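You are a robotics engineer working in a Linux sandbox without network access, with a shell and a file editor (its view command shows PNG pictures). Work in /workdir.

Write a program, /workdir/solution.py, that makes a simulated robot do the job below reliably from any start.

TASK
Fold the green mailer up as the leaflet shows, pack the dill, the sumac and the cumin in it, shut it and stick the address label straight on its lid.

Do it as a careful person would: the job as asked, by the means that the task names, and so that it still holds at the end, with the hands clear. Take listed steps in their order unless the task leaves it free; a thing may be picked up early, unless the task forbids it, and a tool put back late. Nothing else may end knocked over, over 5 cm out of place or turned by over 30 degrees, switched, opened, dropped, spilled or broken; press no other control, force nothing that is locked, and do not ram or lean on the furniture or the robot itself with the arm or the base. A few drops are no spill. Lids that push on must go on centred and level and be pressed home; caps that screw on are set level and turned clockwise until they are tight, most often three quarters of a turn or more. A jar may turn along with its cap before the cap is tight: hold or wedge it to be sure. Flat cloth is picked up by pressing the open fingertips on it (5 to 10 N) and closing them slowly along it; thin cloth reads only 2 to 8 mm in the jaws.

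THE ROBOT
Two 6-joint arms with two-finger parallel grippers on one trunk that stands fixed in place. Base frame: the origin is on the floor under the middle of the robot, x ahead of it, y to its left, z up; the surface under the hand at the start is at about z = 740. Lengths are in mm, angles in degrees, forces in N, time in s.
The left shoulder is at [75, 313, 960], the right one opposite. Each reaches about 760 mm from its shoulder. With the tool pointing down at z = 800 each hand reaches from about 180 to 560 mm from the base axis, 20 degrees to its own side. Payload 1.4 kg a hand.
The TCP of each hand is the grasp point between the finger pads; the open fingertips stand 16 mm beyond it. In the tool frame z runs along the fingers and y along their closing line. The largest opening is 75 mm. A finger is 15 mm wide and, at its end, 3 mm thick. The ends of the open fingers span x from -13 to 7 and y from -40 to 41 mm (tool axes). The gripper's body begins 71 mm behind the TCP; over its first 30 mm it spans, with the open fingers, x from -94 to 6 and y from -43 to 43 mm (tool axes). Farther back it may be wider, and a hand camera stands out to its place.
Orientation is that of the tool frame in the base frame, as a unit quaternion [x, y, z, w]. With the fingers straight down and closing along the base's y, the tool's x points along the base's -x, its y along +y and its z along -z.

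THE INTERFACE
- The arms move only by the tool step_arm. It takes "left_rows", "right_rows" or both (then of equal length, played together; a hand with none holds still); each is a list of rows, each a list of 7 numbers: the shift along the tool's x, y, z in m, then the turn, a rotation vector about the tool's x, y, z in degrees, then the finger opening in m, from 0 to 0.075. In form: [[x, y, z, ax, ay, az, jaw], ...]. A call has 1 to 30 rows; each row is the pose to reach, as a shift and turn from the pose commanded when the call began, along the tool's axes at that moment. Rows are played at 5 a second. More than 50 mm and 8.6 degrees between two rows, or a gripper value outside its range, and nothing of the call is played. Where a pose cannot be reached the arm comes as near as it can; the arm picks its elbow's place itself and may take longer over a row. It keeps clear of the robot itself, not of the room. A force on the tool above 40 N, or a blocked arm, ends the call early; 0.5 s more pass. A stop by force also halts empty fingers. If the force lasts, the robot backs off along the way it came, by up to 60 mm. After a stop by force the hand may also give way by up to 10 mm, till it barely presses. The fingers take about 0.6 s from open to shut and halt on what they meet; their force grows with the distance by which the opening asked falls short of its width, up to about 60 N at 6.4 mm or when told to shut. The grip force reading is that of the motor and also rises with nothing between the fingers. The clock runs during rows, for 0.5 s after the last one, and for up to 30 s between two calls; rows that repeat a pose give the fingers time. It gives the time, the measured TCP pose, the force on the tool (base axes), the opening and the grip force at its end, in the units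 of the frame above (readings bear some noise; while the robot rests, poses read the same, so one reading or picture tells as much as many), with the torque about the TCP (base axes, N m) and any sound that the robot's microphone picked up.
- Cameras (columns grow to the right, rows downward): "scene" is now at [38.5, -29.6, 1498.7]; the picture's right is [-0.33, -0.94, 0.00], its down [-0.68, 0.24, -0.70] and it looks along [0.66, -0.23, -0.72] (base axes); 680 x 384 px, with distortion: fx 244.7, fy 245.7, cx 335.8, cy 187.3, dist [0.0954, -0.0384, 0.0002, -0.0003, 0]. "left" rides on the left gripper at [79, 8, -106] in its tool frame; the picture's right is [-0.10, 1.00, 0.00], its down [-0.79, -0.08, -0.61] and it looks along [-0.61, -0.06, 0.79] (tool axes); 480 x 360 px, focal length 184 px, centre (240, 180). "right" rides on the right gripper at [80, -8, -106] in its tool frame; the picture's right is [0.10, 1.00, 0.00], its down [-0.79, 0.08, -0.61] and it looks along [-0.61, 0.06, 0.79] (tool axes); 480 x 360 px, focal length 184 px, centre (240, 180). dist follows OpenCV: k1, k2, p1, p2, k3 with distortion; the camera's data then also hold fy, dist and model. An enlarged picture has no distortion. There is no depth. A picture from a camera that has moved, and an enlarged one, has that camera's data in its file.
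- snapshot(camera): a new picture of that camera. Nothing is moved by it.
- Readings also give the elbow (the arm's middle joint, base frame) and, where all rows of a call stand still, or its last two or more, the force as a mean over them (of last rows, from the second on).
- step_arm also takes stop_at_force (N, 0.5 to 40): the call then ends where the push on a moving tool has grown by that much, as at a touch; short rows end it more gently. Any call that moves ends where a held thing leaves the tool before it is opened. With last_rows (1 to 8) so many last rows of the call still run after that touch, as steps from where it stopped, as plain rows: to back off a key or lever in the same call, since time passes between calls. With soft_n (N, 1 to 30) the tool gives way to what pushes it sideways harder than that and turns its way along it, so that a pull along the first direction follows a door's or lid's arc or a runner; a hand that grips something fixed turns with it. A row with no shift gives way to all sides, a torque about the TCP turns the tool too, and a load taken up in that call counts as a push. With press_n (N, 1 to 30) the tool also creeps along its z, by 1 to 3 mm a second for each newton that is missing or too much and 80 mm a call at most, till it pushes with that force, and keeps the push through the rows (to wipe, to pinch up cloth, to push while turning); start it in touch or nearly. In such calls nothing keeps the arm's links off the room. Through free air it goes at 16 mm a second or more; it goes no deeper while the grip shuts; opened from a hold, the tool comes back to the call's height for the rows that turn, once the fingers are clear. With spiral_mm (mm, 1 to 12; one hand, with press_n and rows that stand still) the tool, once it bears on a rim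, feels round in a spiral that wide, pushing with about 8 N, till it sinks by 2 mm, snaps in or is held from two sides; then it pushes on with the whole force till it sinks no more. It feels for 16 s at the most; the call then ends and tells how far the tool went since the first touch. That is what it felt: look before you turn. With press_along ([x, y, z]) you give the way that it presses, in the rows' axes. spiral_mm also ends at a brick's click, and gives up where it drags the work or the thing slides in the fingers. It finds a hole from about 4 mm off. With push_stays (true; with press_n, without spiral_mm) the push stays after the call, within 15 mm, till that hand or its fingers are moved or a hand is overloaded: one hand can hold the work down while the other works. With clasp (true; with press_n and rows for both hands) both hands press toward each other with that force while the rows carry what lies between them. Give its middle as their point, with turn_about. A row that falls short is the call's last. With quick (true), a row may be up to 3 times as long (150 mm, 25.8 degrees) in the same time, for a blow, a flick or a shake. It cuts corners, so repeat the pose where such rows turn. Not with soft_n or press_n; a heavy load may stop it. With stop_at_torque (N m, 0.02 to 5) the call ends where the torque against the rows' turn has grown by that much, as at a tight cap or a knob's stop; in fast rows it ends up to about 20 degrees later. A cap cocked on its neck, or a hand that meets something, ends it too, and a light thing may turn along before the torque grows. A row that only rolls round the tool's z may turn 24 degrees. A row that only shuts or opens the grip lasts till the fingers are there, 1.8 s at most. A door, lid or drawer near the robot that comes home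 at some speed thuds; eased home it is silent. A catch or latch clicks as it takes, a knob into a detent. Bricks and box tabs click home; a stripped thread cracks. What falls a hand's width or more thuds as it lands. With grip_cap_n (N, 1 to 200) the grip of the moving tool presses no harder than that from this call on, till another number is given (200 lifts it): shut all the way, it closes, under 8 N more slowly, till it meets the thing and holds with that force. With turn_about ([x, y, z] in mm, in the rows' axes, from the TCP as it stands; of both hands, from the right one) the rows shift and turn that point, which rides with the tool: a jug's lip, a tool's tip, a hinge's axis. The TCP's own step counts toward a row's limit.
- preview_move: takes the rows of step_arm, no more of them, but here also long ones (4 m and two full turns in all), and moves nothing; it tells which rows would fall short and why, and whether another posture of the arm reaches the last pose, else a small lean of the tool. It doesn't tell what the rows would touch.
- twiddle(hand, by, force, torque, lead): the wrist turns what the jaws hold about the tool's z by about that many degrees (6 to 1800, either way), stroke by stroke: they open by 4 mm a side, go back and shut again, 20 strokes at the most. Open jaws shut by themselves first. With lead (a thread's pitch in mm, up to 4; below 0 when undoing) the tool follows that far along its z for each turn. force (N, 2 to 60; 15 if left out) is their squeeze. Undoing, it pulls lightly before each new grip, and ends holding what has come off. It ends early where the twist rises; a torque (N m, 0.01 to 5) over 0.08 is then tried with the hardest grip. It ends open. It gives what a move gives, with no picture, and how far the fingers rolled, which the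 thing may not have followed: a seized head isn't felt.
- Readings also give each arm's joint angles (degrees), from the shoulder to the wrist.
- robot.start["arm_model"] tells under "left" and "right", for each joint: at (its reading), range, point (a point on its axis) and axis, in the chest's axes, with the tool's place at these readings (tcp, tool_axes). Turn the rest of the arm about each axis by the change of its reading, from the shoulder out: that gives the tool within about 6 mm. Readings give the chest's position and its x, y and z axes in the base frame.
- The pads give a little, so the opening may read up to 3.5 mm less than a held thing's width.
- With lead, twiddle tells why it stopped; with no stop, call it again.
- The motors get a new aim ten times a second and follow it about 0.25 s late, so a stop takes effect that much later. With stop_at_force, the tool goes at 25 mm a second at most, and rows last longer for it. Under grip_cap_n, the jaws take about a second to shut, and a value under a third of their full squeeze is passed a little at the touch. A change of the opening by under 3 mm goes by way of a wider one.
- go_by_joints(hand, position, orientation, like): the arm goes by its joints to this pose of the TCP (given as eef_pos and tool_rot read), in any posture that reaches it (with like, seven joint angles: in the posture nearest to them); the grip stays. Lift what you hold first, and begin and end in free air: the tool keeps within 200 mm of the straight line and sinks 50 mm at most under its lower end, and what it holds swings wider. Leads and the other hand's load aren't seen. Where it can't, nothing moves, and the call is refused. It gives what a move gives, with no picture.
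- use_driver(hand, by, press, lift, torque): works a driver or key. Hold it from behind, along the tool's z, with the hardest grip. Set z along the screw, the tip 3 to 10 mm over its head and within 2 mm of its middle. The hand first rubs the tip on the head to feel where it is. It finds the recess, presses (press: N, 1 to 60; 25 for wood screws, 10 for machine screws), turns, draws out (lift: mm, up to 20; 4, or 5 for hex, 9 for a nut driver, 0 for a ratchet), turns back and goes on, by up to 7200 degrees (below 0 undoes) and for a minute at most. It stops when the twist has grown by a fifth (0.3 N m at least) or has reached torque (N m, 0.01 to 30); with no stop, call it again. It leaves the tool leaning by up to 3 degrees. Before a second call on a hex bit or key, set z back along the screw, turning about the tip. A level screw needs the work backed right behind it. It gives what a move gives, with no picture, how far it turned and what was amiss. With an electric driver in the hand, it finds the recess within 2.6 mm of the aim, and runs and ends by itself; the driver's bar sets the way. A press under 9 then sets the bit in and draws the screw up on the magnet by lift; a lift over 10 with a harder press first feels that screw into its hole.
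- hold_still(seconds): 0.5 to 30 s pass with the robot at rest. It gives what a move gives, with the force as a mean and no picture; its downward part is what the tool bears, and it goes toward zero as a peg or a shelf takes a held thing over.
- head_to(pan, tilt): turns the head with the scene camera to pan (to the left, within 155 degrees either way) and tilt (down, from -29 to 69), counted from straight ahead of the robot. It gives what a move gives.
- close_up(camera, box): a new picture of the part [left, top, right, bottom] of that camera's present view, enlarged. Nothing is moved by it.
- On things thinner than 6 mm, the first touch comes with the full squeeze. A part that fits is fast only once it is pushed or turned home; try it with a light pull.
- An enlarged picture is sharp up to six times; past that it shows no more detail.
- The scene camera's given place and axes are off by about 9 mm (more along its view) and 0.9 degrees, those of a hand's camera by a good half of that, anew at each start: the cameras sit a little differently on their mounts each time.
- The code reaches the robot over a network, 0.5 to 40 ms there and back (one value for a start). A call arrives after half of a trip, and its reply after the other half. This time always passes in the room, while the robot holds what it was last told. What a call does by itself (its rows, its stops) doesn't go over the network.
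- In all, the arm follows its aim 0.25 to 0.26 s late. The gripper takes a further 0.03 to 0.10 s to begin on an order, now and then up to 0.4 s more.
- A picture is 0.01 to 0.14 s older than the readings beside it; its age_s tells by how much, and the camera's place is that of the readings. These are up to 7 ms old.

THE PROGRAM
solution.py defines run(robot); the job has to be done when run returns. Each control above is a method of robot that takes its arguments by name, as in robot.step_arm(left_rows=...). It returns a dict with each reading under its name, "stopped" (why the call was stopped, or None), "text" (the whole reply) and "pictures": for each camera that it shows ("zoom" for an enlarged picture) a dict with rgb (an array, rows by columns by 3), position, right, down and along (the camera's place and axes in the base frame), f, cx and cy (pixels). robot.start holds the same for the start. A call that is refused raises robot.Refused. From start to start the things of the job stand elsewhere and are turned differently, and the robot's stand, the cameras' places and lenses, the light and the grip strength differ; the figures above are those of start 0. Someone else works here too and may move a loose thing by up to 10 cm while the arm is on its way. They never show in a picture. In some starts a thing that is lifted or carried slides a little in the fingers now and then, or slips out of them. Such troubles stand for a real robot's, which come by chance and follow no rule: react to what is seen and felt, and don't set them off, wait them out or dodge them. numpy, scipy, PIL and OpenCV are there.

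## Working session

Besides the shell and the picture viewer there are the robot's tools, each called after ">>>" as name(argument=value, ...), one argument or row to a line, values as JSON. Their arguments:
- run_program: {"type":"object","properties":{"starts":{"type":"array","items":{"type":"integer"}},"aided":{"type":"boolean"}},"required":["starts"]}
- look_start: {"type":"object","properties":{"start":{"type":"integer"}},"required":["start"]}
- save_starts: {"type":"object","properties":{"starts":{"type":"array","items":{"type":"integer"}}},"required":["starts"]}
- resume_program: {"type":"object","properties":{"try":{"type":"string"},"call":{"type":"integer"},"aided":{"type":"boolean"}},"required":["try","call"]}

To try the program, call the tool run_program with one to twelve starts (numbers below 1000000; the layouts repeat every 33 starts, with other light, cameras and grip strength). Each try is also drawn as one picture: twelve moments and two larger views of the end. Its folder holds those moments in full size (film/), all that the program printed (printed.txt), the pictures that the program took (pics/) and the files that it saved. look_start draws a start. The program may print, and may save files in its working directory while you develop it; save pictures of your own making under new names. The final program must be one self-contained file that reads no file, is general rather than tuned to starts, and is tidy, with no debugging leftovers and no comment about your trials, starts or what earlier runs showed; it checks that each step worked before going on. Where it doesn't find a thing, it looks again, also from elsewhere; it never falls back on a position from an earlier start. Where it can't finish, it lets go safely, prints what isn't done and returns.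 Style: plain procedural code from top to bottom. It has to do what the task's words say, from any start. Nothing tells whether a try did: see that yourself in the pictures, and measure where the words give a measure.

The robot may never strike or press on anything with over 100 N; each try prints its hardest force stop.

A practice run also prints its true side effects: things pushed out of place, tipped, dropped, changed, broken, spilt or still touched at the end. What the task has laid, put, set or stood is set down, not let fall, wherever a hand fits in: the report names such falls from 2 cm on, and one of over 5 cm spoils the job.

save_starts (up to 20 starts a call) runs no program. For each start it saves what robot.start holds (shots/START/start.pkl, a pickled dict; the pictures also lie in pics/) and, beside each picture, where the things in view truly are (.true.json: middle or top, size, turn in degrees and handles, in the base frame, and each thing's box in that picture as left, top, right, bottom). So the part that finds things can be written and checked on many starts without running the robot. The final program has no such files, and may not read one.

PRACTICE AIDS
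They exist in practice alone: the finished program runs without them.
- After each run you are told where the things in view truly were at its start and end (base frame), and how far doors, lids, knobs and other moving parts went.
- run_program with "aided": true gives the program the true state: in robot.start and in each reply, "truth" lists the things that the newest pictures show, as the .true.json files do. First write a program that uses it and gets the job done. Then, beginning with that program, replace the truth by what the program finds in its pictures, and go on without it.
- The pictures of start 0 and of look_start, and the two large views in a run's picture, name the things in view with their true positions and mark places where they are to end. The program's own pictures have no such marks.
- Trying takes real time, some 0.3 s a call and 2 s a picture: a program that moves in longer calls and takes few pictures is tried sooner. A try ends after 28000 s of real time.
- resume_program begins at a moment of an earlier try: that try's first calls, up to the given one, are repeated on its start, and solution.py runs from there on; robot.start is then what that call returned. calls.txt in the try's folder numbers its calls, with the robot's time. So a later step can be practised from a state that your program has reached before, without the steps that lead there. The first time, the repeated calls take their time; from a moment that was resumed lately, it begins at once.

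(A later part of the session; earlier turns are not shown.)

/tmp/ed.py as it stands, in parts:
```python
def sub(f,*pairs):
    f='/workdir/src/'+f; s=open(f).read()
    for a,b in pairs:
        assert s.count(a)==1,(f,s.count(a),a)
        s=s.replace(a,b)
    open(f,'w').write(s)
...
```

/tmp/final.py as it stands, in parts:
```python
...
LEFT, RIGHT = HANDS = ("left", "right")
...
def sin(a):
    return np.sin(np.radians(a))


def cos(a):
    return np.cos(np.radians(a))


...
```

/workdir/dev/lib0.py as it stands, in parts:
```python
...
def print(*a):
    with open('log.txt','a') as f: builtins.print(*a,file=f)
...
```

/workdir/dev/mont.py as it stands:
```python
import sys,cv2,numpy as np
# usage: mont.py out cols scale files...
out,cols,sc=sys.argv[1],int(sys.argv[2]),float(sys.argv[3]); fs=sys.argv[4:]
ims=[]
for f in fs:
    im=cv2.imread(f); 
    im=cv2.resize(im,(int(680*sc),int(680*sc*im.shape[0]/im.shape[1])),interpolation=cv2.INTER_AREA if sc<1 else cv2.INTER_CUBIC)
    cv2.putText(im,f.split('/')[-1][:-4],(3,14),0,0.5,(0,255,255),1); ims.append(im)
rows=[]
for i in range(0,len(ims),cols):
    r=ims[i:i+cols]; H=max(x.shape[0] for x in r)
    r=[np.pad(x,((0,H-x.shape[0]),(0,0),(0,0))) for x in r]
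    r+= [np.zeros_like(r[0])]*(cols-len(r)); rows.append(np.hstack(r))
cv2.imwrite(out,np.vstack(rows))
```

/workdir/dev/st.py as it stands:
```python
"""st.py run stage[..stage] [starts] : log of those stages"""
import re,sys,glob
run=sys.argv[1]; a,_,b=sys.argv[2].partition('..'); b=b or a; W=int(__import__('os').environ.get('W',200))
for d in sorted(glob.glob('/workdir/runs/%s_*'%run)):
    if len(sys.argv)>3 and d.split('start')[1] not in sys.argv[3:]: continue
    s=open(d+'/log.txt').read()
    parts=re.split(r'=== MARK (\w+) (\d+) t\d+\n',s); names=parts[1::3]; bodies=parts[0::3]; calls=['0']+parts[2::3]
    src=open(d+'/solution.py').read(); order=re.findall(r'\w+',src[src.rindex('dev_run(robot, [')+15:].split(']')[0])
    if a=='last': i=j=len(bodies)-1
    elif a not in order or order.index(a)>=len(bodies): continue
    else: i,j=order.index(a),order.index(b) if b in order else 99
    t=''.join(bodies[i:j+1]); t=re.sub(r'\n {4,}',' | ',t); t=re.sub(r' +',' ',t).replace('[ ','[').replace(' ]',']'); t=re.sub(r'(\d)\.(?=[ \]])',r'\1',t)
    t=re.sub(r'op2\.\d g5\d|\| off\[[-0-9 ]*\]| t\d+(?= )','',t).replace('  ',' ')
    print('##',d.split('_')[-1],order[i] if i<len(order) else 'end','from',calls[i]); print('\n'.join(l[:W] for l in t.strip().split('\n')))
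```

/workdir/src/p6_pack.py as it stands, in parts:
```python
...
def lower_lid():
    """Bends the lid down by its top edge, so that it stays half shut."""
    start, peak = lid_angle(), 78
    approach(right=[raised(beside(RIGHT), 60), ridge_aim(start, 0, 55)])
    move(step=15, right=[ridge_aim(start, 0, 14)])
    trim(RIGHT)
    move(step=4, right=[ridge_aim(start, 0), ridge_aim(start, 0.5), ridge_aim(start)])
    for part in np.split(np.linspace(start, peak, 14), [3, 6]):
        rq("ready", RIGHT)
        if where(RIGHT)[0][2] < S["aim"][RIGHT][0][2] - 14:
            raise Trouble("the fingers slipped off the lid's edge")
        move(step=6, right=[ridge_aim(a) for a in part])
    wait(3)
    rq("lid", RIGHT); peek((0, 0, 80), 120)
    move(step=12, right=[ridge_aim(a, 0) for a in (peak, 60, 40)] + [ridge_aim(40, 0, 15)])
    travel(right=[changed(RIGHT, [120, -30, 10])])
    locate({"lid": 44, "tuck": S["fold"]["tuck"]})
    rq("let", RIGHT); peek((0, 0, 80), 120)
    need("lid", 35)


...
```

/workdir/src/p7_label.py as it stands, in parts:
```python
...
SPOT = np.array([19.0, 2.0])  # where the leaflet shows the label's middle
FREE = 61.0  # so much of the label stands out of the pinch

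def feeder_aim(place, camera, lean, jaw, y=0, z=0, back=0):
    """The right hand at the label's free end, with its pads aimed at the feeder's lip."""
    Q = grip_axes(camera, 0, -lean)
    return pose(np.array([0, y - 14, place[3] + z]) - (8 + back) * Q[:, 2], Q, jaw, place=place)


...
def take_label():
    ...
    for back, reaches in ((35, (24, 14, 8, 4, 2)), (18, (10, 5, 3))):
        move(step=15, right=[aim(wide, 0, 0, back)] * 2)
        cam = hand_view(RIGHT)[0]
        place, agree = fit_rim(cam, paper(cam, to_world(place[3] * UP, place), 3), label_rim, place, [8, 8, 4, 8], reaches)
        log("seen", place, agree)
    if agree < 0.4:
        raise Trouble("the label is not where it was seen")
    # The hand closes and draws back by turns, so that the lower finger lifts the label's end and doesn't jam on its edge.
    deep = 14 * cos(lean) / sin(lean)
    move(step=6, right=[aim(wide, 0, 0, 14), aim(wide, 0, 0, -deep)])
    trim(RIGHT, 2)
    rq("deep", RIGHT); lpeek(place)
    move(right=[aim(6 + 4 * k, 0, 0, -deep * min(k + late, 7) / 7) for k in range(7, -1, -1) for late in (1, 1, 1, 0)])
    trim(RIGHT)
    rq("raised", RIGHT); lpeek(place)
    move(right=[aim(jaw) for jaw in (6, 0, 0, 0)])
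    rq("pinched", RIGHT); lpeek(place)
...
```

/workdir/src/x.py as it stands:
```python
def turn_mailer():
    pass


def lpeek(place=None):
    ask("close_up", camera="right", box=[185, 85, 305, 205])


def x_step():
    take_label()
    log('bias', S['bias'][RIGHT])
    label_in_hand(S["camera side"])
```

View /tmp/a.png

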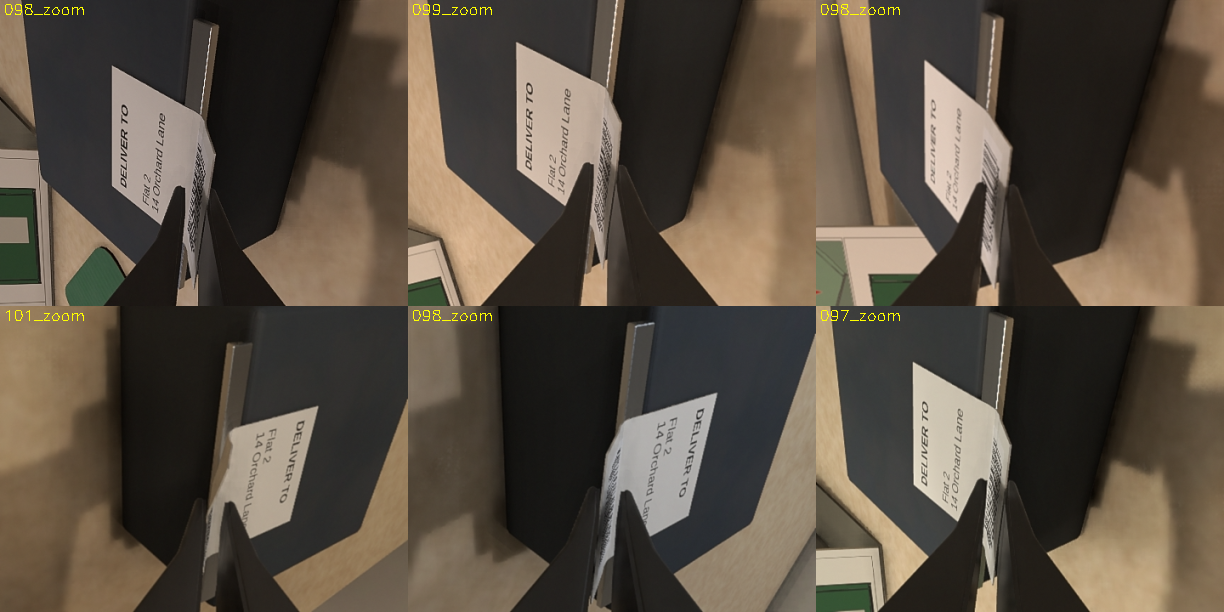

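```bash
cd /workdir && python3 dev/lk.py 070 215 3 483 496 519 >/dev/null; cp /tmp/a.png /tmp/b.png; grep -n "^def ridge_aim" -A12 src/p6_pack.py; for s in 214 217 218 219 221 223 224 226 227; do W=75 python3 dev/st.py 070 lower_lid $s | grep -E 'ready' | sed 's/ R\[[^]]*\]//; s/#[0-9]* ready//; s/ r\[.*//' | tr '\n' '|'; echo; done; sed -n '/^def locate/,/^def approach/p' src/p3_box.py | head -90
```

```text
272:def ridge_aim(angle, load=1, gap=0):
273-    """The flat of the right fingers on the lid's top edge, with the lid at that angle from upright."""
274-    P = on({"back": 90, "lid": angle}, "lid", [10, 188, CARD / 2]) + [-25, np.interp(angle, [10, 40], [-5.5, -3]), 2 + gap]
275-    down = np.interp(angle, [12, 20, 30, 40, 50, 65], [10, 9, 7, 5, 3.5, 2.5])
276-    return fingertip(P, own_axes(RIGHT, -90, 58, 0), load * np.array([0, -np.interp(angle, [10, 25], [1.5, 0]), -down]))
277-
278-
279-def lid_angle():
280-    """How far the lid's top edge leans forward, from the top of an upright back wall."""
281-    _, y, z = on(S["fold"], "lid", [0, 188, CARD / 2]) - on({"back": 90}, "lid", [0, 99, CARD / 2])
282-    return np.degrees(np.arctan2(-y, z))
283-
284-
 e[0 -2 -4] F[1 -3 9]| e[1 -2 -5] F[-2 4 5]| e[1 0 -3] F[-2 3 4]|
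 e[0 -2 -4] F[-1 -2 9]| e[1 -4 -4] F[-1 4 7]| e[1 -1 -2] F[0 2 6]|
 e[2 -5 -4] F[-1 -4 8]| e[1 -5 -5] F[-2 4 6]| e[1 -3 -3] F[-1 3 5]|
 e[0 -4 -4] F[1 -4 9]| e[1 -5 -5] F[0 3 7]| e[0 -1 -2] F[0 3 6]|
 e[1 -2 -4] F[0 -1 9]| e[2 -5 -5] F[-2 3 6]| e[0 -1 -2] F[0 3 5]|
 e[0 -2 -4] F[0 0 10]| e[0 -3 -5] F[0 4 7]| e[0 -1 -4] F[-1 3 6]|
 e[1 -7 -4] F[0 -2 7]| e[2 -7 -5] F[-2 4 6]| e[2 -4 -5] F[-2 2 6]|
 e[1 -3 -4] F[0 -1 8]| e[1 -3 -4] F[-1 4 6]| e[1 1 -3] F[1 2 7]|
 e[0 -3 -4] F[-1 -1 8]| e[1 -3 -4] F[-1 4 6]| e[1 -2 -3] F[0 2 6]|
def locate(*changes):
    """Finds the mailer from the head, with the angles of its three long creases.

    Each change gives angles that some creases may have come to, the likeliest first. They may also stand as before.
    """
    loose = [side_angles(hand, *angles) for hand in S["rolled"] - S["locked"] for angles in (SPRUNG, ROLLED)]
    changes, last = [*changes, {}, *loose], S["box"]
    free = {"front", "back", "lid"}.union(*changes)
    S["play"] = {name: 6 if name in free else 0.3 if name == "base" else 1.2 for name in NAMES}
    for _ in range(4):
        guesses = [{**S["fold"], **change} for change in changes]
        zoom = zoom_on_mailer(guesses[0])
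        fits = [see_mailer(zoom, S["box"], guess) for k, guess in enumerate(guesses) if guess not in guesses[:k]]
        score, against, place, fold = max(fits, key=lambda fit: fit[0] + 5 * (fit is fits[0]))
        note_look(score, against, place, fold, free)
        if score > max(35, 2 * against):
            moved, S["box"] = np.linalg.norm(place[:2] - S["box"][:2]), place
            if moved < 35:
                S["fold"].update({name: fold[name] for name in free})
                return
        else:
            cam = scene_view()
            S["box"] = match_mailer(cam, card_look(cam), S["box"], guesses[0])
    S["box"] = last
    raise Trouble("the mailer was not found")


def need(name, angle):
    if S["fold"][name] < angle:
        raise Trouble(f"the {name} crease stands at only {S['fold'][name]:.0f} degrees")


def approach(**paths):
```

```bash
cd /workdir && fs=""; for s in 154 162; do fs="$fs $(ls runs/072_start$s/pics/*_zoom.png | tail -5 | tr '\n' ' ')"; done; python3 dev/mont.py /tmp/a.png 5 0.55 $fs
```

```text
(no output)
```

View /tmp/a.png

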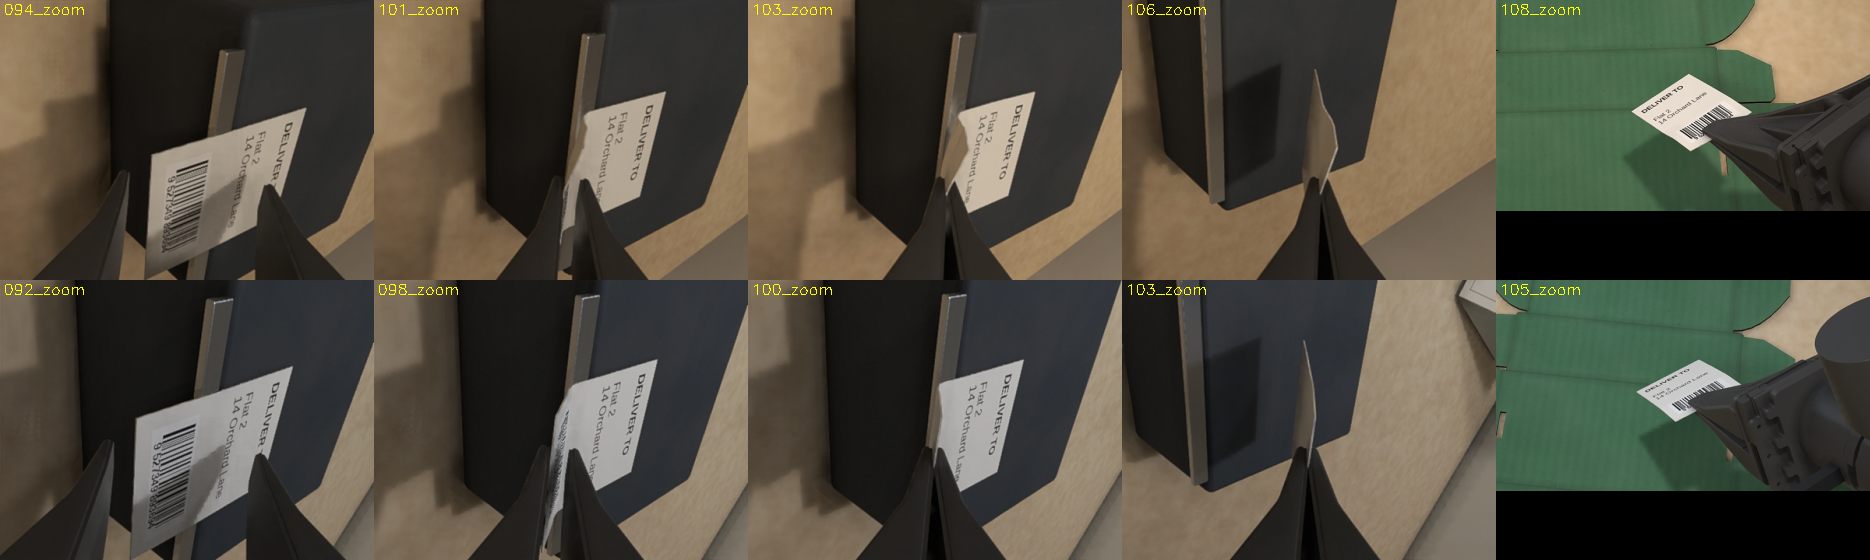

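View /tmp/b.png

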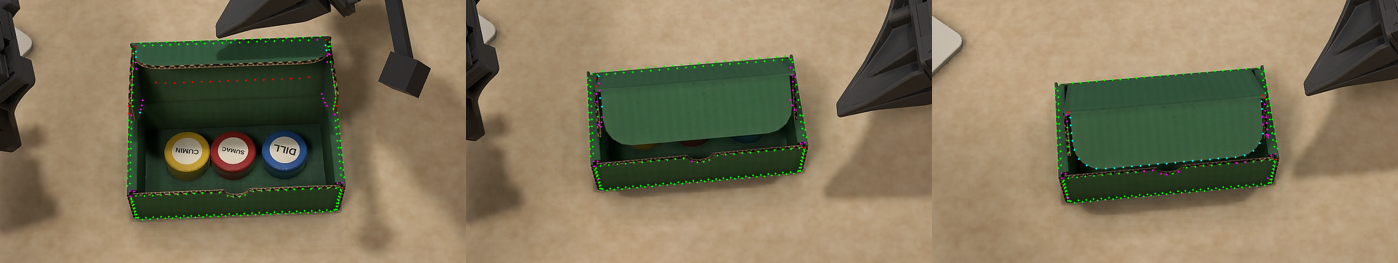

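```bash
cd /workdir && python3 - <<'E'
exec(open('dev/ed.py').read())
sub('p7_label.py',("deep = 14 * cos(lean) / sin(lean)","deep = min(14 * cos(lean) / sin(lean), 12)"),
 ("- (8 + back) * Q[:, 2]","- (7 + back) * Q[:, 2]"),("FREE = 61.0","FREE = 60.0"))
sub('p6_pack.py',("S[\"aim\"][RIGHT][0][2] - 14:","S[\"aim\"][RIGHT][0][2] - 16:"))
E
rm src/x.py; python3 dev/final.py /tmp/final.py; python3 dev/build.py all; python3 -c "print([(s,s%33) for s in (262,253,255,260,231,250,239,246,234,238,261,247)])"
```

```text
unused top: []
2232 lines; longest 161 ; over 140: 4
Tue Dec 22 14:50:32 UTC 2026
[(262, 31), (253, 22), (255, 24), (260, 29), (231, 0), (250, 19), (239, 8), (246, 15), (234, 3), (238, 7), (261, 30), (247, 16)]
```

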